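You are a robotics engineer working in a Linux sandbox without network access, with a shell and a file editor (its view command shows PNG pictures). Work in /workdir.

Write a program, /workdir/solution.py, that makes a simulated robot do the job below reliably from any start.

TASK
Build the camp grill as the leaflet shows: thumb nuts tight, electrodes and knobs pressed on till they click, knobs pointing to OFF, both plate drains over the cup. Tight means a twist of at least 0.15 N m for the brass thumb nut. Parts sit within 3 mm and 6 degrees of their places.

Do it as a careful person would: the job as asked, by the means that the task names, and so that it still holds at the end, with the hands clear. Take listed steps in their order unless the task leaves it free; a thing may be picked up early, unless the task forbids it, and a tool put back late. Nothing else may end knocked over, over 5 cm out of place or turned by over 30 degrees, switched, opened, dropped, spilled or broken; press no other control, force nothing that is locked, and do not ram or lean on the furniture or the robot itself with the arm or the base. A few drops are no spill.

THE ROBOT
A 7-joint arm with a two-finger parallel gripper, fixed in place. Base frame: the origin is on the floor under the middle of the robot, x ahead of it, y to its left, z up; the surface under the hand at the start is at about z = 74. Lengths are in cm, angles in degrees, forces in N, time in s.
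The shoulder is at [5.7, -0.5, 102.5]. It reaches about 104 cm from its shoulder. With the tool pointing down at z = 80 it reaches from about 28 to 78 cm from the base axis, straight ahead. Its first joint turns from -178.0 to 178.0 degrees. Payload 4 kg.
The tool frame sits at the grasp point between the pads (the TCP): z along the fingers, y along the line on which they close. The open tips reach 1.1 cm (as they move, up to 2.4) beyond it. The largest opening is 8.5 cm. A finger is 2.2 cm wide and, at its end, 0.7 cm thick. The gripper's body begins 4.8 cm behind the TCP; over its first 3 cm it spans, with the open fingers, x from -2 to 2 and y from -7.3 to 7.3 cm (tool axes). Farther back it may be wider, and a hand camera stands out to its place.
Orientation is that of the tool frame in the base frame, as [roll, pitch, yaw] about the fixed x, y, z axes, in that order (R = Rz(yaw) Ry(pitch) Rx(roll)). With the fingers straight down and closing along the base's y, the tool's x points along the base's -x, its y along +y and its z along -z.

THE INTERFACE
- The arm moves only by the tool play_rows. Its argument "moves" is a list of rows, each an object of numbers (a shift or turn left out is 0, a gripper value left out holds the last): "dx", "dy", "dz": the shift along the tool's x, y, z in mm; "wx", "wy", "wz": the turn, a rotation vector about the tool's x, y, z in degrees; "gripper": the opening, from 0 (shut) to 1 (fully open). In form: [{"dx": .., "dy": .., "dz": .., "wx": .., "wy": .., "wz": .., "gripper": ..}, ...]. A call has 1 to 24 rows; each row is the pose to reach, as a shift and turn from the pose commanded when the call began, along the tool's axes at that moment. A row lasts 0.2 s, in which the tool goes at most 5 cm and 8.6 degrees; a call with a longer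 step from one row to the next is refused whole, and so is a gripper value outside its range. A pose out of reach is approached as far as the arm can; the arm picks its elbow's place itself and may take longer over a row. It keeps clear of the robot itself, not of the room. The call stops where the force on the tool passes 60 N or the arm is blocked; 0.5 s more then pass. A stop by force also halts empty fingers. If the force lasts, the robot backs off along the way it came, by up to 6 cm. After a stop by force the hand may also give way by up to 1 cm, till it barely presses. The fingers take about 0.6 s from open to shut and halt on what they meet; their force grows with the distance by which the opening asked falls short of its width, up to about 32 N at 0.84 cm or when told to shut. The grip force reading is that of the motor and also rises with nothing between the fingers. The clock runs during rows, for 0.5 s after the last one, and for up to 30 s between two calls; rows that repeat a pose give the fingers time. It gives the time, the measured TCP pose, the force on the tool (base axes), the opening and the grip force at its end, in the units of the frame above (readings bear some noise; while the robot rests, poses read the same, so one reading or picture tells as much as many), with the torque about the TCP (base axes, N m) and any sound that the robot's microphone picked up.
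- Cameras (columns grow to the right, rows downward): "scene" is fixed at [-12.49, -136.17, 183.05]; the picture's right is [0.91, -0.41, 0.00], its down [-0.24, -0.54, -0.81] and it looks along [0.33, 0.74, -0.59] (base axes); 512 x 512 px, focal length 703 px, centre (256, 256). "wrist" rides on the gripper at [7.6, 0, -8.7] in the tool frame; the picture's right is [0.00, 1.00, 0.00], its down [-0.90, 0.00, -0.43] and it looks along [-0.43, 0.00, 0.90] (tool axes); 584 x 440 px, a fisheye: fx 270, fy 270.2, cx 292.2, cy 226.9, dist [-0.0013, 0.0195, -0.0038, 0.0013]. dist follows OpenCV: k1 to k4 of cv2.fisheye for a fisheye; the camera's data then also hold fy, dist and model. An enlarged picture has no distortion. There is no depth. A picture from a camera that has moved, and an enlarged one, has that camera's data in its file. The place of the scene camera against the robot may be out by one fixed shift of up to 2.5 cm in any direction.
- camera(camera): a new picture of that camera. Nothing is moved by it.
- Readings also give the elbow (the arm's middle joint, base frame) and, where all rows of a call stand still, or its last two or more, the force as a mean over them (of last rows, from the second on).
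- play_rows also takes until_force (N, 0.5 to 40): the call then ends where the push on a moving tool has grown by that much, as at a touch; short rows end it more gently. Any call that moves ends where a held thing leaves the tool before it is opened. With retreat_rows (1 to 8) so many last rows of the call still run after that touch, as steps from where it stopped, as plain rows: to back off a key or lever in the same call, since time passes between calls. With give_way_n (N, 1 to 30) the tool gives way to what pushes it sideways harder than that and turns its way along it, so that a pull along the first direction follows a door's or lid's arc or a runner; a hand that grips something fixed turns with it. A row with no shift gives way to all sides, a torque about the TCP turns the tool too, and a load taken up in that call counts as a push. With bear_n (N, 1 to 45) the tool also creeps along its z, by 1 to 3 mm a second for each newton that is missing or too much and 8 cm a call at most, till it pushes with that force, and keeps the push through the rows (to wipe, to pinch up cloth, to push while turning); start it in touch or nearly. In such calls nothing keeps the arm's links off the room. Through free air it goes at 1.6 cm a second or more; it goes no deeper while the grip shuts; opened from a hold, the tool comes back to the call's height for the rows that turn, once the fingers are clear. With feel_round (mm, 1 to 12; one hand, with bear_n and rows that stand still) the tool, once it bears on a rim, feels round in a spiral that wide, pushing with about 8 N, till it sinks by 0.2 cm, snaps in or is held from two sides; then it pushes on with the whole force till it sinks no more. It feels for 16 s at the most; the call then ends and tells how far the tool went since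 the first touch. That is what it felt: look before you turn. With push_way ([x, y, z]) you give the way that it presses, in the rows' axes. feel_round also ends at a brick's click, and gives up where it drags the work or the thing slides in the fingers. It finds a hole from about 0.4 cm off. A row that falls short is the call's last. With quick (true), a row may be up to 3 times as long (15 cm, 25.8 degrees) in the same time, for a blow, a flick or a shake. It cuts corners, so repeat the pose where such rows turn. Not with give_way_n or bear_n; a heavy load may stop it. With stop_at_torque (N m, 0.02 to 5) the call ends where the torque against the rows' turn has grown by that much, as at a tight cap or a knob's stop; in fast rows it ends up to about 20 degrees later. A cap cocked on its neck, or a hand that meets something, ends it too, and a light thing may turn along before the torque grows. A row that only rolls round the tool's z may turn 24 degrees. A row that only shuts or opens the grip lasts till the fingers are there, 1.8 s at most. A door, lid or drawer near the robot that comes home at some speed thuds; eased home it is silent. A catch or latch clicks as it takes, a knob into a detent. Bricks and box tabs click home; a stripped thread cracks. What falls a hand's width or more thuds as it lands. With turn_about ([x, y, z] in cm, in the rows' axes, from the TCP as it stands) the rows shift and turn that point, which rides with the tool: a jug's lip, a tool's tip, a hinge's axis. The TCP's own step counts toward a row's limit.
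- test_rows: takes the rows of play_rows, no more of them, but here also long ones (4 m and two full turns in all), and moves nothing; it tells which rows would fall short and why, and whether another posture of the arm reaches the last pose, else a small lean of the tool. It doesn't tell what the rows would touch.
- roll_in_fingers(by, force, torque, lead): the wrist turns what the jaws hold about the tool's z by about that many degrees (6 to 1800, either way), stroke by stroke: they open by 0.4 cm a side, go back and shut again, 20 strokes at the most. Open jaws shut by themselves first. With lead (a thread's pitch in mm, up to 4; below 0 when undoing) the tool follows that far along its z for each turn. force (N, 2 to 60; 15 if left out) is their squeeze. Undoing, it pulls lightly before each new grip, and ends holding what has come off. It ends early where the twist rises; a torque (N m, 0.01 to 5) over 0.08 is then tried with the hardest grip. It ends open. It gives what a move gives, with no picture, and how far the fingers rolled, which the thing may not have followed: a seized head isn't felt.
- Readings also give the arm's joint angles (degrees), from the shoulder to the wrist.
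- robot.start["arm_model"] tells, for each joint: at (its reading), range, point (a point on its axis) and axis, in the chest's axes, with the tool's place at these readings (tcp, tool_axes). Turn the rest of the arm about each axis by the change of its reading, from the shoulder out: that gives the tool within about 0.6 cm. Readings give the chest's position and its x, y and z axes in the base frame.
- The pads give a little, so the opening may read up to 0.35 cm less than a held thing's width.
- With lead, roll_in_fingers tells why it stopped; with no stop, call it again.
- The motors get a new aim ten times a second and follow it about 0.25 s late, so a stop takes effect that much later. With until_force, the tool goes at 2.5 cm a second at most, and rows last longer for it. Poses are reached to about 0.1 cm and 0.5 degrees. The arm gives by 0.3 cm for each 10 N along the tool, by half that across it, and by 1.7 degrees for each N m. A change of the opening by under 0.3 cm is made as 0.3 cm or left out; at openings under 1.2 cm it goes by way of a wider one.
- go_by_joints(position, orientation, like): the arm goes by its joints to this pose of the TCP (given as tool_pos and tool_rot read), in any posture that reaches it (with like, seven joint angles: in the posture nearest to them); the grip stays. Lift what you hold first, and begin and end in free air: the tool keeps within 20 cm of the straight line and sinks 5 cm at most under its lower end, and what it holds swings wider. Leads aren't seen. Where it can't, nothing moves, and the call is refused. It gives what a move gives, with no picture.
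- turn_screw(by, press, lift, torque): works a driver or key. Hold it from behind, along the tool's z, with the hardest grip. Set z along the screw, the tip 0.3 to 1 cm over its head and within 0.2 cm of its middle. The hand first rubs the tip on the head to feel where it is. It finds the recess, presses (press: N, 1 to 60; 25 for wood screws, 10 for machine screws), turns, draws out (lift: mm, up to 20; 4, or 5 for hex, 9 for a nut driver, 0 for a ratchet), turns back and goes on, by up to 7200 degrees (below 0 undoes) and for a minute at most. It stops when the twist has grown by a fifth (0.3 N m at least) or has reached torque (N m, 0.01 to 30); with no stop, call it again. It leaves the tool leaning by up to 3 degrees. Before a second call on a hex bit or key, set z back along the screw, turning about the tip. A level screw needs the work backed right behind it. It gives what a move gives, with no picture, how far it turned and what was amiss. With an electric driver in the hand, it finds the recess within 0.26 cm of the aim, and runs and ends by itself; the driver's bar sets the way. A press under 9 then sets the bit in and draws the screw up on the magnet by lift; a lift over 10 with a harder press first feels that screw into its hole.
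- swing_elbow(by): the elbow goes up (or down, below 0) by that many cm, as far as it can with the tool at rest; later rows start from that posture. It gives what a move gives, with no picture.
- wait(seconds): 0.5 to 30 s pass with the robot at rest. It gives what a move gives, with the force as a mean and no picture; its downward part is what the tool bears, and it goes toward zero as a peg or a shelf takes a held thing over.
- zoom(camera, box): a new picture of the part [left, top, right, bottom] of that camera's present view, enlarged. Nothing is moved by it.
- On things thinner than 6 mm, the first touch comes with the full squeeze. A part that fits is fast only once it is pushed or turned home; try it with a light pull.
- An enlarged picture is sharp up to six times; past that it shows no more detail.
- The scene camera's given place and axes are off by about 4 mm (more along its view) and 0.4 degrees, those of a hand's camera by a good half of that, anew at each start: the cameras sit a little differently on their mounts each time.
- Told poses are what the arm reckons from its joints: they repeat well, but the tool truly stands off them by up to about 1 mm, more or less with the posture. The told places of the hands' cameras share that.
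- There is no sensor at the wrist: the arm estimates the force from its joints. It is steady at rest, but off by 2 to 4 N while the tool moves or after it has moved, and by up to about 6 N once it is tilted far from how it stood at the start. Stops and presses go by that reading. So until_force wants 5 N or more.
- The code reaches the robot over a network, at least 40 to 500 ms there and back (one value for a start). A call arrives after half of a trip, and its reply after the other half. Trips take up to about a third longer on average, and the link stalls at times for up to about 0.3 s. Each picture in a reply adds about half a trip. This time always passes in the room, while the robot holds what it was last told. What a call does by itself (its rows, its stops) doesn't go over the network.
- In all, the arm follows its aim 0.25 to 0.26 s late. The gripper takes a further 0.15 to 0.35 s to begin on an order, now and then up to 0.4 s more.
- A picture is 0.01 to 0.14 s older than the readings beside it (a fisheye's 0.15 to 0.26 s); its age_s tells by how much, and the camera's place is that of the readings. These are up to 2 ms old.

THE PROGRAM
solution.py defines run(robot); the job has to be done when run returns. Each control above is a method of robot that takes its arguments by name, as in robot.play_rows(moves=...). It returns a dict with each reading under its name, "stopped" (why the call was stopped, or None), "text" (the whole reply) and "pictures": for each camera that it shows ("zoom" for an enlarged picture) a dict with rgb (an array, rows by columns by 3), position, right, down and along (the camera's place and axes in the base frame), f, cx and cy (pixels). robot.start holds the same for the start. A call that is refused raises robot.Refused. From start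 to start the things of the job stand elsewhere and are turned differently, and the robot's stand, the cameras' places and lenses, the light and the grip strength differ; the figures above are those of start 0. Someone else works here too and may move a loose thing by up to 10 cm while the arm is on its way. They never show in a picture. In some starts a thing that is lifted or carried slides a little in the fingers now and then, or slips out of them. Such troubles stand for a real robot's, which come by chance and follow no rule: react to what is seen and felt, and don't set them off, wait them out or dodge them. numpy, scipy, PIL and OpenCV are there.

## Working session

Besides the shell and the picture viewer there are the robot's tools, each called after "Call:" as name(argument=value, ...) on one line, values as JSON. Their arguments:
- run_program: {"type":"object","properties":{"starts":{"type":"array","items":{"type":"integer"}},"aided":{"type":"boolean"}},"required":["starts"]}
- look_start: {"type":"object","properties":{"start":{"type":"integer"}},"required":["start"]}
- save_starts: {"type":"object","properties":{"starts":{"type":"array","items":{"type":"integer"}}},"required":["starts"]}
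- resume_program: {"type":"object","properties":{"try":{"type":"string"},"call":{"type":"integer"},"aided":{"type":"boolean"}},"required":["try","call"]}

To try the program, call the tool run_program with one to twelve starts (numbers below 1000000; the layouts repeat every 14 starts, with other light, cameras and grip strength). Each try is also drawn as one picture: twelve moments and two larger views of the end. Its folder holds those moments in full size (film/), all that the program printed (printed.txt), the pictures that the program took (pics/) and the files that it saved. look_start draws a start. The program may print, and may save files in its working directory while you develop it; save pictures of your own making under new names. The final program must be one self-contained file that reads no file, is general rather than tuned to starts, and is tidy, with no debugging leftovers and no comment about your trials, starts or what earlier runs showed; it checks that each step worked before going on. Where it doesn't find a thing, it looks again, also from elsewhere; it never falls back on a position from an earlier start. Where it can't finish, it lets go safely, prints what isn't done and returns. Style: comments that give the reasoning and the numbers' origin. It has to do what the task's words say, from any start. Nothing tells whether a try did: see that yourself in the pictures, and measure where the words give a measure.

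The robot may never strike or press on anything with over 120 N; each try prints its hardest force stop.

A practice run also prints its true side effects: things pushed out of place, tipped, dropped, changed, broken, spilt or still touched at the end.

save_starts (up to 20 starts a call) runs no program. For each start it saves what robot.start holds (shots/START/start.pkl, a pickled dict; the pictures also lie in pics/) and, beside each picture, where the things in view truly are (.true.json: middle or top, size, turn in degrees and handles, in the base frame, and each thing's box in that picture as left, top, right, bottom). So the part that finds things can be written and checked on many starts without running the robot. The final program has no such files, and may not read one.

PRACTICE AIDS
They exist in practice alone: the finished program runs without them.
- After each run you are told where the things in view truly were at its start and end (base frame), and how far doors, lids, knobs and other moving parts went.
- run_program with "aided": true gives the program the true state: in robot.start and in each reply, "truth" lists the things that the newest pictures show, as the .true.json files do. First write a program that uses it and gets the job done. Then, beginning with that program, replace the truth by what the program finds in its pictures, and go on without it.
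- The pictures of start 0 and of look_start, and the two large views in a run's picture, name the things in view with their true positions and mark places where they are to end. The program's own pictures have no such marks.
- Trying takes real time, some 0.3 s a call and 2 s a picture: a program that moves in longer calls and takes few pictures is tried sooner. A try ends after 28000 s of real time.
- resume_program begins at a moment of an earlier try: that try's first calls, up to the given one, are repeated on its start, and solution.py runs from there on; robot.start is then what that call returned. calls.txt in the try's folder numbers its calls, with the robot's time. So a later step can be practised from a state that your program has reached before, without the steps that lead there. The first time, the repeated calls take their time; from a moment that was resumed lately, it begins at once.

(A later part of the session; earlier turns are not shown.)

```bash
cd /workdir; ls; wc -l src/*
```

```text
W0.pkl
W1.pkl
W10.pkl
W11.pkl
W12.pkl
W13.pkl
W2.pkl
W3.pkl
W4.pkl
W5.pkl
W6.pkl
W7.pkl
W8.pkl
W9.pkl
__pycache__
base.py
box_fit.pkl
build.py
cal14.pkl
dev.py
edit.py
harness.py
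mbox.py
mont.py
mparts.py
o1.txt
o2.txt
old_kin.py
pics
probe1.py
probe2.py
probe3.py
probe4.py
probe5.py
probe6.py
probe_drop.py
probe_part.py
runs
shots
solution.py
src
start0
t.py
t2.py
tfake.py
tfind.py
tmap.py
tplan.py
tri.py
view.py
world0.pkl
world1.pkl
world10.pkl
world11.pkl
world12.pkl
world13.pkl
world2.pkl
world3.pkl
world4.pkl
world5.pkl
world6.pkl
world7.pkl
world8.pkl
world9.pkl
   406 src/a_geometry.py
   151 src/b_shapes.py
   170 src/c_arm.py
   293 src/d_finder.py
   149 src/e_world.py
   160 src/f_plans.py
   555 src/g_job.py
    17 src/z_run.py
  1901 total
```

```bash
cd /workdir; cat probe_drop.py; f=$(ls shots/*/pics/*.true.json | head -1); echo $f; head -c 1500 $f; cat build.py; cat probe_part.py
```

```text
def pack(p):
    return dict(jpg=cv2.imencode('.png',p.rgb)[1],told=p.told,mount=p.mount,focal=p.focal,centre=p.centre,hand=p.blockers[0][1])
def run(robot):
    global P
    P=Proxy(robot); job=Job(P); job.survey(); w=job.world; arm=job.arm
    rng=np.random.default_rng(int(abs(w.box.pose[0,3]*1000)))
    goals={k:w.box.pose@T for pl in STEPS.values() for k,T in pl}
    order=[t for k in ('nut','burner','knob','tent','cup','electrode','side guard','flat plate') for t in w.all(k)]
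    for n,thing in enumerate(order):
        try:
            job.take(thing,goals[thing.kind]); job.lift()
            a=job.model.polar(arm.pose); b=job.model.polar(job.tool_for(w.box.pose@flat_pose(rng.uniform(-10,10),rng.uniform(-6,8),0)@pose((inv(w.box.pose)@goals[thing.kind])[:3,:3])))
            f=rng.choice([0.2,0.45,0.7,1.0]); v=a+(b-a)*f; v[2]=a[2]+2; v[5]=a[5]+rng.uniform(-30,30)*0; v[1]=np.clip(v[1],36,64)
            T=job.model.from_polar(v)
            if thing.shape.radius<7 and 'guard' not in thing.kind: T=T@pose(rot(EY,rng.uniform(20,45))@rot(EX,rng.uniform(-25,25)))
            elif thing.kind=='burner': T=T@pose(rot(EX,rng.uniform(-40,40)))
            job.travel(job.hover(T,arm.width,0)); 
            arm.holding=0; job.held=None; w.things.remove(thing); arm.play([arm.aim],min(8.5,arm.width+2.5))
            spot=arm.pose[:3,3]; job.rise(7)
            wide=job.views(np.r_[spot[:2],w.level+1],17)
            tr=robot.camera(camera='wrist')['truth']
            pickle.dump(dict(kind=thing.kind,spot=spot,level=w.level,wood=w.wood,table=w.table,things=[(t.kind,t.pose) for t in w.things],wide=[pack(p) for p in wide],truth=tr),open(f'd{n:02d}.pkl','wb'))
            if n==0: print(tr[0])
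            word={'side guard':'side wind','flat plate':'flat cook','knob':'gas knob','burner':'burner tube','electrode':'spark'}.get(thing.kind,thing.kind)
            c=[np.array(t['middle']) for t in tr if word in t['name']]
            c=[x for x in c if all(np.linalg.norm(x-o.middle)>1.2 for o in w.all(thing.kind))]
            if c:
                m=min(c,key=lambda x:np.linalg.norm((x-spot)[:2])); log('DROP',n,thing.kind,f,spot,m)
                if m[2]>70:
                    thing.pose=shifted(thing.pose,m-thing.middle); w.things.append(thing)
                    close=job.views(m,thing.shape.radius+1.5)
                    d=pickle.load(open(f'd{n:02d}.pkl','rb')); d.update(close=[pack(p) for p in close],true=m); pickle.dump(d,open(f'd{n:02d}.pkl','wb'))
            else: log('DROP',n,thing.kind,f,spot,'not seen')
        except (Trouble,robot.Refused) as e:
            log('TROUBLE',e); job.free_hand()
shots/0/pics/000_scene.true.json
{"time_s": 0.0, "things": [{"name": "green fire box", "centre": [43.0, 5.0, 77.7], "size": [33.1, 25.0, 7.5], "yaw": -90.0, "tilt": 0, "foot_top_z": [74.0, 81.5], "box": [171, 198, 301, 300]}, {"name": "burner tube", "centre": [26.4, 6.8, 74.9], "size": [2.2, 14.2, 1.8], "yaw": -11.0, "tilt": 0, "foot_top_z": [74.0, 75.8], "box": [166, 251, 180, 286]}, {"name": "heat tent", "centre": [33.0, -16.9, 75.1], "size": [4.8, 9.7, 2.2], "yaw": -78.0, "tilt": 0, "foot_top_z": [74.0, 76.1], "box": [209, 301, 254, 331]}, {"name": "flat cooking plate", "centre": [55.4, 33.3, 75.3], "size": [15.1, 19.0, 2.7], "yaw": -84.0, "tilt": 0, "foot_top_z": [74.0, 76.7], "box": [201, 173, 277, 206]}, {"name": "burner tube", "centre": [38.5, 33.6, 75.5], "size": [2.2, 14.2, 1.8], "yaw": -176.0, "tilt": 4, "foot_top_z": [74.5, 76.5], "box": [171, 192,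 192, 218]}, {"name": "heat tent", "centre": [42.9, -46.3, 75.1], "size": [4.8, 9.7, 2.2], "yaw": -10.0, "tilt": 0, "foot_top_z": [74.0, 76.1], "box": [310, 366, 347, 408]}, {"name": "ribbed cooking plate", "centre": [66.3, -34.7, 75.3], "size": [15.1, 19.0, 2.7], "yaw": 45.0, "tilt": 0, "foot_top_z": [74.0, 76.7], "box": [345, 290, 435, 355]}, {"name": "side wind guard", "centre": [49.2, 55.3, 78.6], "size": [11.6, 0.3, 8.0], "yaw": -17.0, "tilt": 3, "foot_top_z": [74.6, 82.6], "box": [174, 145, 211, 154]}, {"name": "side wind guard", "centre": [48.2, 51.9, 78.6], "size": [11.6, 0.3, 8.0], "yaw": -17.0, "tilt": 3, "foot_top_z": [74.6, 82.6], "box": [174import sys,glob,re
src=''.join(open(f).read() for f in sorted(glob.glob('/workdir/src/[a-z]_*.py')))
if sys.argv[1]=='dev':
    src+=open('/workdir/probe_part.py').read()+f'ONLY={[int(x) for x in sys.argv[2:]]}\n'
else:
    src=re.sub(r'^ *log\(.*\n','',src,flags=re.M)
compile(src,'solution.py','exec'); open('/workdir/solution.py','w').write(src); print(len(src.splitlines()),'lines')


# ---- dev harness
import pickle, traceback, time
class Proxy:
    def __init__(s,r): s.r=r; s.n=0; s.start=r.start; s.Refused=r.Refused
    def __getattr__(s,k):
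        f=getattr(s.r,k)
        def g(**a):
            s.n+=1; r=f(**a)
            if k not in('zoom','camera'): open('replies.txt','a').write(f"[{s.n}] {k} {len(a.get('moves',()))} { {x:y for x,y in a.items() if x not in ('moves','position','like','orientation')} } {line(r)}\n")
            return r
        return g
P=None
def fmt(x):
    if isinstance(x,(float,np.floating)): return f'{x:.2f}'
    if isinstance(x,(tuple,list,np.ndarray)): return '('+' '.join(fmt(y) for y in x)+')'
    return str(x)
def log(*a):
    t=f'[{P.n}] '+' '.join(map(fmt,a)); open('log.txt','a').write(t+'\n')
    if a[0]=='TROUBLE': print(t[:90],flush=True)
def line(r):
    extra=[l[:110].replace('the force on the tool changed by as much as was asked; the commanded pose now lies on the row','F') for l in r['text'].split('\n') if not l.split(':')[0] in ('clock','tool_pos','tool_rot','ft_force','ft_torque','grip_width','gripper_force','joint angles','elbow','chest position','chest axes','mean force') and not l.startswith('joints allow')]
    return ' '.join(map(fmt,(r['clock'],r['tool_pos'],r['tool_rot'],'F',r['ft_force'],'T',r['ft_torque'],'w',r['grip_width'],'J',np.round(r['joint angles']).astype(int),extra)))
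def brief(arm):
    r=arm.reply; return ' '.join(map(fmt,('t',r['clock'],'z',r['tool_pos'][2],'F',r['ft_force'],'Tz',r['ft_torque'][2],'w',r['grip_width'],'heard'*('heard' in r['text']),'S'*bool(r['stopped']))))
_fit=fit; LAST={}
def fit(shape,T,pictures,*a,**k):
    r=_fit(shape,T,pictures,*a,**k)
    if len(pictures)<3 and all(p.dist is None for p in pictures):
        name=[n for n,s in SHAPES.items() if s is shape]
        for p in pictures:
            LAST[P.n]=LAST.get(P.n,0)+1
            if LAST[P.n]>8: continue
            im=(255*(p.rgb/255.)**.7).astype(np.uint8)[...,::-1].copy(); e=Edges(shape,r[0],p,0,5000,k.get('keep'))
            for (u,v),s in zip(e.pixels,e.support()): cv2.circle(im,(int(u*16),int(v*16)),12,(0,255,0) if s>.4 else (255,0,255),-1,cv2.LINE_AA,4)
            cv2.imwrite(f'o{P.n:04d}_{LAST[P.n]}_{(name+["x"])[0].replace(" ","")}.jpg',im)
    return r
_locate=Scout.locate
def locate(self,thing,T,pictures,freedom,pivot=None,*a,**k):
    r=_locate(self,thing,T,pictures,freedom,pivot,*a,**k)
    names={id(s):n for n,s in SHAPES.items()}
    pickle.dump((P.n,thing.kind,T,freedom,pivot,r,self.arm.pose,self.arm.width,[(p.told,p.mount,[(names.get(id(s)),B,g) for s,B,g in p.blockers]) for p in pictures]),open('fits.pkl','ab'))
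    return r
Scout.locate=locate
_run=run
def tolerant(robot):
    job=Job(robot); job.survey()
    for step,places in STEPS.items():
        places=list(places)
        while places:
            n=len(places)
            try: job.persist(job.fill_one,places)
            except (Trouble,robot.Refused) as e:
                print('GAVE UP',step,e); log('GAVE UP',step,str(e)); job.free_hand(); break
    if job.way_back: job.persist(job.return_rack)
    job.rise(12)
def run(robot):
    global P,TRIES
    P=Proxy(robot); t0=time.time()
    for i,k in list(enumerate(STEPS)):
        if ONLY and i+2 not in ONLY: del STEPS[k]
    if ONLY: TRIES=3
    try: (tolerant if ONLY else _run)(P)
    except Exception: traceback.print_exc()
    print('calls',P.n,'real',round(time.time()-t0),'cpu',round(time.process_time()))
```

```bash
cd /workdir; cat src/a_geometry.py src/b_shapes.py
```

```text
import collections
import functools
import itertools

import cv2
import numpy as np
from scipy.spatial import ConvexHull
from scipy.spatial.transform import Rotation

EX, EY, EZ = np.eye(3)


# ---------------------------------------------------------------- poses (4 x 4 matrices, cm and degrees)

def unit(v):
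    v = np.asarray(v, float)
    return v / np.linalg.norm(v, axis=-1, keepdims=True).clip(1e-12)


def rot(axis, degrees):
    return cv2.Rodrigues(unit(axis) * np.radians(degrees))[0]


def rotvec(R):
    return Rotation.from_matrix(R[:3, :3]).as_rotvec(degrees=True)


def pose(R=None, p=(0, 0, 0)):
    T = np.eye(4)
    if R is not None:
        T[:3, :3] = R
    T[:3, 3] = p
    return T


def flat_pose(x, y, z, yaw=0.0):
    return pose(rot(EZ, yaw), (x, y, z))


def inv(T):
    return pose(T[:3, :3].T, -T[:3, :3].T @ T[:3, 3])


def apply(T, points):
    return np.asarray(points, float) @ T[:3, :3].T + T[:3, 3]


def shifted(T, by):
    return pose(T[:3, :3], T[:3, 3] + by)


def turned(T, R, about):
    return pose(R @ T[:3, :3], about + R @ (T[:3, 3] - about))


def between(A, B, share):
    turn = Rotation.from_rotvec(share * rotvec(inv(A) @ B), degrees=True).as_matrix()
    return pose(A[:3, :3] @ turn, A[:3, 3] + share * (B - A)[:3, 3])


def near(A, B, cm, degrees):
    return np.linalg.norm((A - B)[:3, 3]) < cm and np.linalg.norm(rotvec(inv(A) @ B)) < degrees


def heading(v):
    return float(np.degrees(np.arctan2(v[1], v[0])))


def towards(degrees):
    return np.array([np.cos(np.radians(degrees)), np.sin(np.radians(degrees)), 0.0])


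def wrap(degrees, period=360.0):
    return (degrees + period / 2) % period - period / 2


def angle(a, b):
    return float(np.degrees(np.arccos(np.clip(unit(a) @ unit(b), -1, 1))))


def align(a, b):
    """The smallest rotation that takes direction a to direction b."""
    axis = np.cross(a, b)
    return rot(axis, angle(a, b)) if np.linalg.norm(axis) > 1e-9 else np.eye(3)


def upright(T):
    return pose(align(T[:3, 2], EZ) @ T[:3, :3], T[:3, 3])


def hand_down(camera_heading):
    """Tool axes with the fingers straight down and the camera on the side of this heading."""
    x = towards(camera_heading)
    return np.c_[x, np.cross(-EZ, x), -EZ]


# ---------------------------------------------------------------- shapes: unions of convex solids, with their edges

class Solid:
    """A convex body lofted through rings of points; each edge keeps the normals of its two faces."""

    def __init__(self, rings, drawn=True):
        rings = np.asarray(rings, float)
        self.corners = rings.reshape(-1, 3)
        self.middle = self.corners.mean(0)
        self.radius = np.linalg.norm(self.corners - self.middle, axis=1).max()
        self.planes = np.unique(ConvexHull(self.corners).equations.round(4), axis=0)
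        following = np.roll(rings, -1, axis=1)
        sides = unit(np.cross(following[1:] - rings[:-1], rings[1:] - following[:-1]))
        outward = rings[:-1] + following[:-1] - 2 * rings[:-1].mean(1, keepdims=True)
        sides *= np.sign((sides * outward).sum())
        cap = np.broadcast_to(unit(np.cross(rings[0] - rings[0].mean(0), following[0] - rings[0]).sum(0)), rings[:1].shape)
        cap = cap * np.sign(cap[0, 0] @ (rings[-1].mean(0) - rings[0].mean(0)))
        faces = np.concatenate([-cap, sides, cap])
        around = np.stack([rings, following, faces[:-1], faces[1:]], 2).reshape(-1, 4, 3)
        along = np.stack([rings[:-1], rings[1:], sides, np.roll(sides, 1, axis=1)], 2).reshape(-1, 4, 3)
        self.edges = np.concatenate([around, along]) if drawn else np.zeros((0, 4, 3))


def prism(outline, low, high, axes=(0, 1, 2), drawn=True):
    """An outline in two of the axes, drawn out along the third."""
    rings = np.zeros((2, len(outline), 3))
    rings[:, :, axes[:2]] = outline
    rings[:, :, axes[2]] = [[low], [high]]
    return Solid(rings, drawn)


def block(x0, x1, y0, y1, z0, z1, drawn=True):
    return prism([(x0, y0), (x1, y0), (x1, y1), (x0, y1)], z0, z1, drawn=drawn)


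def circle(x, y, z, r, count=24):
    a = np.arange(count) * 2 * np.pi / count
    return np.c_[x + r * np.cos(a), y + r * np.sin(a), np.full(count, z)]


def lathe(profile, x=0.0, y=0.0, along_y=False, count=24, drawn=True):
    """A convex profile of (radius, height) pairs turned about a z axis, or about the y axis."""
    rings = np.array([circle(x, y, z, r, count) for r, z in profile])
    return Solid(rings[:, :, [0, 2, 1]] if along_y else rings, drawn)


def mark(points, normal):
    """A closed line on a face, such as a hole's rim or a painted sign."""
    points = np.asarray(points, float)
    normal = np.broadcast_to(unit(normal), points.shape)
    return np.stack([points, np.roll(points, -1, axis=0), normal, normal], 1)


class Shape:
    SHARP = np.cos(np.radians(28))  # flatter creases only show where they are the outline

    def __init__(self, solids, marks=(), spacing=0.3, counts=None):
        self.solids = solids
        self.corners = np.concatenate([s.corners for s in solids])
        self.middle = (self.corners.min(0) + self.corners.max(0)) / 2
        self.radius = np.linalg.norm(self.corners - self.middle, axis=1).max()
        edges = np.concatenate([s.edges for s in solids] + list(marks))
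        sharp = (edges[:, 2] * edges[:, 3]).sum(1) < self.SHARP
        sharp[len(edges) - sum(len(m) for m in marks):] = True
        length = np.linalg.norm(edges[:, 1] - edges[:, 0], axis=1)
        self.counts = np.maximum(1, np.round(length / spacing)).astype(int) if counts is None else counts
        index = np.repeat(np.arange(len(edges)), self.counts)
        part = np.concatenate([(np.arange(n) + 0.5) / n for n in self.counts])[:, None]
        edges = edges[index]
        self.points = edges[:, 0] * (1 - part) + edges[:, 1] * part
        self.tangents = unit(edges[:, 1] - edges[:, 0])
        self.normals = edges[:, 2:]
        self.sharp = sharp[index]
        self.weights = np.minimum(1.0, (length / self.counts / spacing)[index])

    def facing(self, eye):
        """Indices of the edge points that show as a line from this eye point, were nothing in front of them."""
        front = np.einsum('nij,nj->ni', self.normals, unit(eye - self.points)) > 0
        return np.flatnonzero((front[:, 0] != front[:, 1]) | (self.sharp & front[:, 0]))

    def hides(self, points, eye, grow=-0.015):
        """Which points have a solid between them and the eye (each ray is clipped by the solid's planes)."""
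        hidden = np.zeros(len(points), bool)
        rays = eye - points
        lengths = (rays * rays).sum(1)
        for solid in self.solids:
            to_middle = solid.middle - points
            nearest = ((to_middle * rays).sum(1) / lengths).clip(0, 1)
            miss = ((to_middle - nearest[:, None] * rays) ** 2).sum(1)
            test = np.flatnonzero((miss < (solid.radius + grow + 0.05) ** 2) & ~hidden)
            if len(test):
                height = points[test] @ solid.planes[:, :3].T + solid.planes[:, 3] - grow
                rate = rays[test] @ solid.planes[:, :3].T
                rate[np.abs(rate) < 1e-9] = 1e-9
                cross = -height / rate
                enter = np.where(rate < 0, cross, 0).max(1)
                leave = np.where(rate > 0, cross, 1).min(1)
                hidden[test] = enter < leave
        return hidden

    def gap(self, points):
        """A lower bound of each point's distance from the shape; below 0 inside."""
        return np.min([(points @ s.planes[:, :3].T + s.planes[:, 3]).max(1) for s in self.solids], axis=0)


# ---------------------------------------------------------------- pictures

class Picture:
    """A picture with its camera model. `told` is the camera's pose as reported, `mount` the error of that pose."""

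    def __init__(self, data, mount=None):
        self.rgb = data.get('rgb')
        u, _, vt = np.linalg.svd(np.array([data['right'], data['down'], data['along']], float).T)
        self.told = pose(u @ vt, data['position'])
        self.mount = np.eye(4) if mount is None else mount
        self.focal = np.array([data['f'], data.get('fy', data['f'])], float)
        self.centre = np.array([data['cx'], data['cy']], float) - 0.5
        self.dist = np.array(data['dist'], float) if data.get('model') == 'fisheye' else None
        self.blockers = []
        self._slopes = None

    @property
    def pose(self):
        return self.told @ self.mount

    @property
    def eye(self):
        return self.pose[:3, 3]

    def _bent(self, t):
        return t * (1 + np.polyval(self.dist[::-1], t * t) * t * t)

    def pixel(self, points):
        q = apply(inv(self.pose), points)
        if self.dist is None:
            return self.centre + self.focal * q[..., :2] / q[..., 2:].clip(1e-3)
        r = np.linalg.norm(q[..., :2], axis=-1, keepdims=True) + 1e-9
        return self.centre + self.focal * q[..., :2] / r * self._bent(np.arctan2(r, q[..., 2:]).clip(0, 1.6))

    def ray(self, pixels):
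        xy = (np.asarray(pixels, float) - self.centre) / self.focal
        r = np.linalg.norm(xy, axis=-1, keepdims=True) + 1e-9
        t = np.arctan(r) if self.dist is None else r
        for _ in range(0 if self.dist is None else 6):
            t = t * r / self._bent(t)
        return np.concatenate([np.sin(t) * xy / r, np.cos(t)], -1) @ self.pose[:3, :3].T

    def on_level(self, pixels, z):
        d = self.ray(pixels)
        return self.eye + d * (z - self.eye[2]) / d[..., 2:]

    def inside(self, pixels, margin=0):
        size = np.array(self.rgb.shape[1::-1])
        return ((pixels >= margin) & (pixels <= size - 1 - margin)).all(-1)

    def blocked(self, points):
        """Which points are behind the things known to stand in this picture: the hand, a held part, the box."""
        hidden = np.zeros(len(points), bool)
        for shape, T, grow in self.blockers:
            hidden |= shape.hides(apply(inv(T), points), apply(inv(T), self.eye), grow)
        return hidden

    @property
    def slopes(self):
        """Colour gradients. The square root lifts edges on the dark parts; the unit is the picture's own grain."""
        if self._slopes is None:
            image = cv2.GaussianBlur(np.sqrt(self.rgb.astype(np.float32) + 6), (0, 0), 0.9)
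            gx, gy = (cv2.Sobel(image, cv2.CV_32F, *order, scale=1 / 8) for order in ((1, 0), (0, 1)))
            grain = np.median(np.sqrt((gx * gx + gy * gy).sum(2))[::4, ::4]) + 0.02
            self._slopes = gx / grain, gy / grain
        return self._slopes


def sample(image, pixels):
    """Bilinear lookup at an array (rows, columns, 2) of pixel places."""
    pixels = pixels.astype(np.float32)
    return cv2.remap(image, pixels[..., 0], pixels[..., 1], cv2.INTER_LINEAR, borderMode=cv2.BORDER_REPLICATE)


# ---------------------------------------------------------------- fitting a shape's edges to pictures

class Edges:
    """The visible edge points of a posed shape in one picture, and the picture's edges found across them."""
    PEAKS = 5

    def __init__(self, shape, T, picture, reach, most=700, keep=None):
        eye = apply(inv(T), picture.eye)
        index = shape.facing(eye)
        if keep is not None:
            index = index[keep(shape.points[index])]
        index = index[picture.inside(picture.pixel(apply(T, shape.points[index])), 4)]
        index = index[~shape.hides(shape.points[index], eye)]
        index = index[~picture.blocked(apply(T, shape.points[index]))]
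        if len(index) > most:
            index = index[np.linspace(0, len(index) - 1, most).astype(int)]
        points = apply(T, shape.points[index])
        pixels = picture.pixel(points)
        # derivative[n, k]: how pixel n moves when its point moves along base axis k
        derivative = (picture.pixel(points[:, None] + 0.01 * np.eye(3)) - pixels[:, None]) / 0.01
        scale = np.linalg.norm(derivative, axis=(1, 2)) / np.sqrt(2)
        along = np.einsum('nk,nkc->nc', shape.tangents[index] @ T[:3, :3].T, derivative)
        self.weights = shape.weights[index] * np.minimum(1, 1.5 * np.linalg.norm(along, axis=1) / scale)
        along = unit(along)
        self.across = along[:, ::-1] * [1, -1]
        self.index, self.points, self.pixels, self.picture = index, points, pixels, picture
        self.pull = np.einsum('nkc,nc->nk', derivative, self.across)
        self.scale = float(np.median(scale)) if len(index) else 1.0
        self.reach = int(np.clip(reach * self.scale, 5, 70))
        self.offsets = self.strengths = np.zeros((0, self.PEAKS))
        self.profile = np.zeros((len(index), 2 * self.reach + 1), np.float32)
        if len(index):
            self._find_peaks(along)

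    def _find_peaks(self, along):
        steps = np.arange(-self.reach, self.reach + 1)
        line = self.pixels[:, None] + steps[:, None] * self.across[:, None]
        gx, gy = (sum(sample(g, line + k * along[:, None]) for k in (-2, 0, 2)) / 3 for g in self.picture.slopes)
        ax, ay = self.across[:, 0, None, None], self.across[:, 1, None, None]
        response = np.linalg.norm(gx * ax + gy * ay, axis=2)
        askew = np.linalg.norm(gx * ay - gy * ax, axis=2)
        value = np.maximum(0, response - 1.5 * askew) ** 2 * self.picture.inside(line)
        value = value / (value + 3.0 ** 2)  # an edge three times the grain counts half
        left, mid, right = response[:, :-2], response[:, 1:-1], response[:, 2:]
        peaks = np.where((mid > left) & (mid >= right), value[:, 1:-1], 0)
        self.profile[:, 1:-1] = peaks
        best = np.argsort(-peaks * (1 - 0.5 * np.abs(steps[1:-1]) / self.reach), axis=1)[:, :self.PEAKS]
        fine = 0.5 * (left - right) / np.minimum(left - 2 * mid + right, -1e-6)
        self.offsets = steps[1:-1][best] + np.take_along_axis(fine, best, 1).clip(-0.5, 0.5)
        self.strengths = np.take_along_axis(peaks, best, 1)

    def motion(self, pivot):
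        """Pixels across each edge for a shift (cm) and a turn (degrees) of the shape about the pivot."""
        return np.c_[self.pull, np.radians(np.cross(self.points - pivot, self.pull))]

    def support(self, width=1.5):
        """For each point, how well an edge of the picture lies on it (0 to 1)."""
        return (self.strengths * np.exp(-0.5 * (self.offsets / width) ** 2)).max(1, initial=0)


def best_guess(found, jacobians, spread, width, rng):
    """Random search, narrowed round by round, for the step that puts most model edges on picture edges."""
    tables = []
    for e in found:
        blur = max(1.0, width * e.scale)
        kernel = np.exp(-0.5 * (np.arange(-int(2 * blur), int(2 * blur) + 1) / blur) ** 2)
        padded = np.pad(e.profile, ((0, 0), (len(kernel) // 2,) * 2))
        table = np.max([k * padded[:, i:i + e.profile.shape[1]] for i, k in enumerate(kernel)], axis=0)
        table[:, [0, -1]] = 0
        tables.append(table * e.weights[:, None])
    total = sum(e.weights.sum() for e in found)
    elite = np.zeros((1, len(spread)))
    for size in (1.0, 0.35, 0.15, 0.07):
        tries = np.r_[elite, elite[rng.integers(len(elite), size=1200)] + rng.normal(size=(1200, len(spread))) * spread * size]
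        score = -0.004 * total * ((tries / spread) ** 2).sum(1)
        for e, J, table in zip(found, jacobians, tables):
            column = np.rint(tries @ J.T + e.reach).astype(int).clip(0, 2 * e.reach)
            score += table[np.arange(len(J)), column].sum(1)
        elite = tries[np.argsort(-score)[:25]]
    return elite[0]


def settle(found, jacobians, spread, step, so_far, widths=(3.0, 2.0, 1.5, 1.2, 1.2)):
    """Least squares with soft matches between model and picture edges; returns the step."""
    J = np.concatenate(jacobians)
    offsets, strengths, weights = (np.concatenate([getattr(e, k) for e in found]) for k in ('offsets', 'strengths', 'weights'))
    for width in widths:
        match = strengths * np.exp(-0.5 * ((offsets - (J @ step)[:, None]) / width) ** 2)
        # Neighbouring points share their errors, so each counts as a tenth of a measurement good to 1 px.
        match *= (0.1 * weights / (match.sum(1) + 0.1))[:, None]
        information = J.T @ (J * match.sum(1)[:, None]) + np.diag(spread ** -2.0)
        step = np.linalg.solve(information, J.T @ (match * offsets).sum(1) - so_far / spread ** 2)
    return step


def moved(T, twist, pivot):
    return shifted(turned(T, Rotation.from_rotvec(twist[3:], degrees=True).as_matrix(), pivot), twist[:3])


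def support(found):
    total = sum(e.weights.sum() for e in found)
    return float(sum(e.support() @ e.weights for e in found) / (total + 10))


def fit(shape, T, pictures, freedom, pivot=None, keep=None):
    """Moves a shape onto the pictures. Each row of freedom is a twist that it may be off by (one sigma).

    Returns the pose and the share of its visible edges that the pictures show.
    """
    freedom = np.asarray(freedom, float)
    pivot = apply(T, shape.middle) if pivot is None else pivot
    spread, so_far = np.ones(len(freedom)), np.zeros(len(freedom))
    slack = np.linalg.norm(freedom[:, :3], axis=1).max() + np.radians(np.linalg.norm(freedom[:, 3:], axis=1).max()) * shape.radius / 2
    rng = np.random.default_rng(0)
    for size in (1.0, 0.4, 0, 0):
        found = [Edges(shape, T, p, max(0.15, 2.2 * slack * size), 350 if size else 900, keep) for p in pictures]
        found = [e for e in found if len(e.index)]
        if not found:
            return T, 0.0
        jacobians = [e.motion(pivot) @ freedom.T for e in found]
        step = best_guess(found, jacobians, spread * size, 0.1 * slack * size, rng) if size else 0 * spread
        step = settle(found, jacobians, spread, step, so_far)
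        so_far = so_far + step
        T = moved(T, step @ freedom, pivot)
        pivot = pivot + (step @ freedom)[:3]
    return T, support([Edges(shape, T, p, 0, 900, keep) for p in pictures])


def on_table(shift, turn):
    """The freedom of a thing that rests on a level surface."""
    return np.diag([shift, shift, 0, 0, 0, turn])[[0, 1, 5]]


# ---------------------------------------------------------------- the kit, as measured in enlarged pictures
# The box's frame has its origin on the table under the box's middle, x to the right and y to the back.

BURNER_X, BURNER_Z, STUD_Y, STUD_TOP = 7.7, 4.0, 7.72, 5.4
SOCKET_X, SOCKET_Y, SOCKET_TOP = 3.0, 0.11, 3.63
STEM_X, STEM_Y, STEM_TOP, DECK_TOP = 9.2, -9.5, 7.18, 5.32
SADDLE_TOP, FENCE_TOP, RIM_TOP, RECESS_Y, RECESS_FLOOR = 4.4, 5.0, 7.5, -8.73, 3.4
SIDE_SLOT_X, SIDE_SLOT_Y, BACK_SLOT_Y, CLIP_FLOOR, CLIP_TOP = 16.06, 2.71, 12.26, 4.0, 6.0
TAB_HOLE_Y, BLOCK_HOLE_X, BLOCK_TOP, RACK_FLOOR, RACK_PITCH = 5.9, 2.2, 1.8, 0.6, 3.5


def box_shape():
    solids = [block(-15.5, 15.5, -6.3, 11.7, 1.63, 2.13), block(-0.3, 0.3, -6.02, 11.42, 2.13, RIM_TOP),
              block(-15.5, 15.5, -6.3, -6.02, 2.13, RIM_TOP), block(-15.5, 15.5, 11.42, 11.7, 2.13, RIM_TOP),
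              block(-2.9, 2.9, -10.75, -6.72, 1.63, RECESS_FLOOR), block(-2.9, 2.9, -12.3, -10.75, 1.63, 4.58),
              block(-2.9, 2.9, -6.72, -6.3, 1.63, 4.58)]
    marks = []
    for s in (-1, 1):
        x = s * BURNER_X
        solids += [block(s * 15.22, s * 15.5, -6.3, 11.7, 2.13, RIM_TOP), block(s * 2.9, s * 15.5, -12.3, -6.3, 1.63, DECK_TOP),
                   lathe([(0.8, 2.13), (0.8, 3.85)], x, STUD_Y), lathe([(0.25, 3.85), (0.25, STUD_TOP)], x, STUD_Y, count=16),
                   lathe([(0.8, 2.13), (0.8, SOCKET_TOP)], s * SOCKET_X, SOCKET_Y)]
        solids.append(prism([(0.4 * towards(a))[:2] + (s * STEM_X, STEM_Y) for a in range(-45, 226, 27)], DECK_TOP, STEM_TOP))
        marks.append(mark(circle(s * SOCKET_X, SOCKET_Y, SOCKET_TOP, 0.39, 16), EZ))
        for inner, outer, end in ((-3.51, -4.85, -5.13), (3.73, 5.07, 5.35)):  # the saddles and their fences
            solids.append(block(x - 1, x + 1, inner, outer, 2.13, 3.12))
            for u in (-1, 1):
                solids += [block(x + u, x + u * 2.81, inner, outer, 2.13, SADDLE_TOP),
                           block(x + u * 2.52, x + u * 2.81, inner, end, SADDLE_TOP, FENCE_TOP),
                           block(x + u * 1.41, x + u * 2.52, outer, end, SADDLE_TOP, FENCE_TOP)]
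        for a, b, end in ((-3.19, -1.42, -3.49), (8.61, 6.83, 8.91)):  # each clip has two cheeks and an end
            solids += [block(s * 15.5, s * 15.82, a, b, 3, CLIP_TOP), block(s * 16.3, s * 16.57, a, b, 3, CLIP_TOP),
                       block(s * 15.5, s * 16.57, a, end, 3, CLIP_TOP)]
        solids += [block(s * 7.21, s * 9, 11.7, 12.02, 3, CLIP_TOP), block(s * 7.21, s * 9, 12.5, 12.77, 3, CLIP_TOP),
                   block(s * 9, s * 9.3, 11.7, 12.77, 3, CLIP_TOP)]
    return Shape(solids, marks, 0.25)


def burner_shape():
    tab = [(-1.1, 3.5), (1.1, 3.5), (1.1, 6.6), (0.6, 7.1), (-0.6, 7.1), (-1.1, 6.6)]
    solids = [lathe([(0.9, -7.15), (0.9, 3.3), (0.39, 4.1)], along_y=True), prism(tab, -0.2, 0.2)]
    marks = [mark(circle(0, TAB_HOLE_Y, 0.2, 0.365, 16), EZ)]
    marks += [mark(circle(0, 0.7 * i - 4.95, 0.9, 0.1, 6) @ R.T, R @ EZ) for i in range(12) for R in (rot(EY, -32), rot(EY, 32))]
    return Shape(solids, marks, 0.15)


def plate_shape(drain_side):
    s = drain_side
    solids = [block(-7.55, 7.55, -8.27, 9.5, 0.8, 1.1), block(-7.55, 7.55, 9.15, 9.5, 1.1, 2.7),
              block(-7.55, -7.2, -8.27, 9.5, 1.1, 2.7), block(7.2, 7.55, -8.27, 9.5, 1.1, 2.7),
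              block(-s * 7.55, s * 4.73, -8.27, -7.92, 1.1, 2.7), block(s * 4.92, s * 7.06, -9.46, -8.27, 0.8, 1.1)]
    solids += [block(a * 7.25, a * 5.75, y, y - np.sign(y) * 1.5, 0, 0.8, drawn=False) for a in (-1, 1) for y in (-7.97, 9.2)]
    solids += [block(x - 0.27, x + 0.27, -5.9, 8.2, 1.1, 1.45) for x in 1.6 * (np.arange(8) - 3.5) if s < 0]
    return Shape(solids, (), 0.25)


def nut_shape():
    a = np.arange(36) * np.pi / 18
    rings = [np.c_[np.outer(1.08 + 0.14 * np.cos(6 * a) - less, [1, 1]) * np.c_[np.cos(a), np.sin(a)], np.full(36, z)]
             for less, z in ((0, 0.8), (0, 1.95))]
    return Shape([lathe([(0.75, 0), (0.75, 0.8)]), Solid(rings)], [mark(circle(0, 0, 2.0, 0.335, 16), EZ)], 0.08)


def knob_shape():
    bar = [(-0.57, -1.63), (0.57, -1.63), (0.57, 1.08), (0, 1.75), (-0.57, 1.08)]
    return Shape([lathe([(1.91, 0), (1.91, 0.9), (1.5, 1.69)], count=32), prism(bar, 1.69, 2.75)],
                 [mark([(-0.3, 0.45, 2.75), (0.3, 0.45, 2.75), (0, 1.4, 2.75)], EZ)], 0.1)


def cup_shape():
    walls = [block(s * 2.52, s * 2.8, -1.9, 1.9, 0.3, 3.6) for s in (-1, 1)] + \
            [block(-2.52, 2.52, s * 1.62, s * 1.9, 0.3, 3.6) for s in (-1, 1)]
    return Shape([block(-2.8, 2.8, -1.9, 1.9, 0, 0.3)] + walls, (), 0.15)


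def guard_sheet(half, y=0.0, z=0.0):
    outline = np.array([(-half, 0), (half, 0), (half, 6.8), (half - 1.2, 8), (1.2 - half, 8), (-half, 6.8)])
    return prism(outline + (0, z), y - 0.15, y + 0.15, (0, 2, 1))


def guard_shape(half):
    """Seen edge on, only the short edges across the sheet tell where it ends, so they are given more weight."""
    sheet = guard_sheet(half)
    across = sheet.edges[np.abs(sheet.edges[:, 0, 1] - sheet.edges[:, 1, 1]) > 0.2]
    return Shape([sheet], [across] * 5, 0.2)


def rack_solids():
    spans = ((-4.82, -3.7), (-3.3, -0.2), (0.2, 3.3), (3.7, 4.82))
    return [block(-5.5, 5.5, -4.82, 4.82, 0, RACK_FLOOR)] + [block(s * 3.2, s * 4.8, a, b, RACK_FLOOR, 2.05) for s in (-1, 1) for a, b in spans]


SHAPES = {
    'box': box_shape(),
    'burner': burner_shape(),
    'nut': nut_shape(),
    'electrode': Shape([lathe([(0.24, -1.3), (0.32, -1.05), (0.32, 0)], count=16), lathe([(0.65, 0), (0.65, 1.7), (0.4, 2.0)]),
                        lathe([(0.08, 2.0), (0.08, 2.8)], count=6)], (), 0.08),
    'tent': Shape([prism([(-2.41, 0), (2.41, 0), (2.41, 1.08), (0, 2.15), (-2.41, 1.08)], -4.85, 4.85, (0, 2, 1))], (), 0.15),
    'knob': knob_shape(),
    'cup': cup_shape(),
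    'flat plate': plate_shape(1),
    'ribbed plate': plate_shape(-1),
    'back guard': guard_shape(8.9),
    'side guard': guard_shape(5.8),
    'rack': Shape(rack_solids(), (), 0.15),
    'full rack': Shape(rack_solids() + [guard_sheet(half, i * RACK_PITCH, RACK_FLOOR) for i, half in ((-1, 8.9), (0, 5.8), (1, 5.8))], (), 0.25),
    'block': Shape([block(-4.2, 4.2, -2, 2, 0, BLOCK_TOP)],
                   [mark(circle(s * BLOCK_HOLE_X, 0, BLOCK_TOP, 0.42, 16), EZ) for s in (-1, 1)], 0.15),
    'cradle': Shape([block(-5, 5, -6, 6, 0, 0.55)] + [block(a, b, y - 0.4, y + 0.4, 0.55, 1.38) for y in (-3, 3)
                                                      for a, b in ((-4.4, -3.47), (-1.55, 1.55), (3.47, 4.4))], (), 0.2),
    'leaflet': Shape([prism([(0, 0), (15.25, 26.4), (15.5, 26.25), (0.25, -0.15)], -20.9, 20.9, (1, 2, 0))], (), 1.0),
}


# ---------------------------------------------------------------- the hand (tool frame), from its pictures

FULL_OPENING, PAD_HALF_WIDTH, PAD_LENGTH = 8.53, 1.1, 3.76


def tip(opening):
    """How far the pads reach beyond the TCP: they swing on links 5.7 cm long, and reach 1.1 cm when open."""
    return np.sqrt(5.715 ** 2 - (3.7 - (FULL_OPENING - opening) / 2) ** 2) - 3.256


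def pads_shape(opening):
    """Each pad is a layer of rubber on a light metal plate."""
    end, half = tip(opening), opening / 2 + 0.01
    outline = [(-1.1, end - PAD_LENGTH), (1.1, end - PAD_LENGTH), (1.1, end - 0.35), (0.75, end), (-0.75, end), (-1.1, end - 0.35)]
    return Shape([prism(outline, s * (half + a), s * (half + b), (0, 2, 1)) for s in (-1, 1) for a, b in ((0, 0.156), (0.156, 0.665))], (), 0.08)


@functools.lru_cache(64)
def hand_shape(opening):
    """The palm and the fingers: all of the hand that its camera sees."""
    end, half = tip(opening), opening / 2
    solids = [block(-1.6, 1.6, -3.8, 3.8, -9, -4.8)]
    for s in (-1, 1):
        knuckle = [(half + 0.4, end - 3.6), (half + 1.9, end - 3.6), (half + 3.2, end - 5.2), (6.2 + 0.16 * half, -7), (6.2, -9.5), (0.5, -7)]
        solids += [block(-1.1, 1.1, s * half, s * (half + 0.7), end - PAD_LENGTH, end),
                   block(-0.75, 0.75, s * (half + 0.7), s * (half + 1.4), end - PAD_LENGTH, end - 0.6),
                   prism(np.array(knuckle) * [s, 1], -1.5, 1.5, (1, 2, 0))]
    return Shape(solids, (), 1.0)


# Behind the fingers: the palm, the gripper's body, the wrist, a plug's housing, and two cameras.
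WRIST = Shape([block(-2, 2, -3.8, 3.8, -9, -4.8), lathe([(3.8, -14), (3.8, -8.7)], count=12), lathe([(4.7, -36), (4.7, -14)], count=12),
               block(-5.3, -3.3, -1.6, 1.6, -12, -8.7), block(3.3, 7.7, -4.3, 4.3, -17, -14.5),
               prism([(3.3, -12), (9.8, -12), (9.8, -8), (8.6, -8), (3.3, -9.2)], -2.2, 2.2, (0, 2, 1))], (), 1.0)
```

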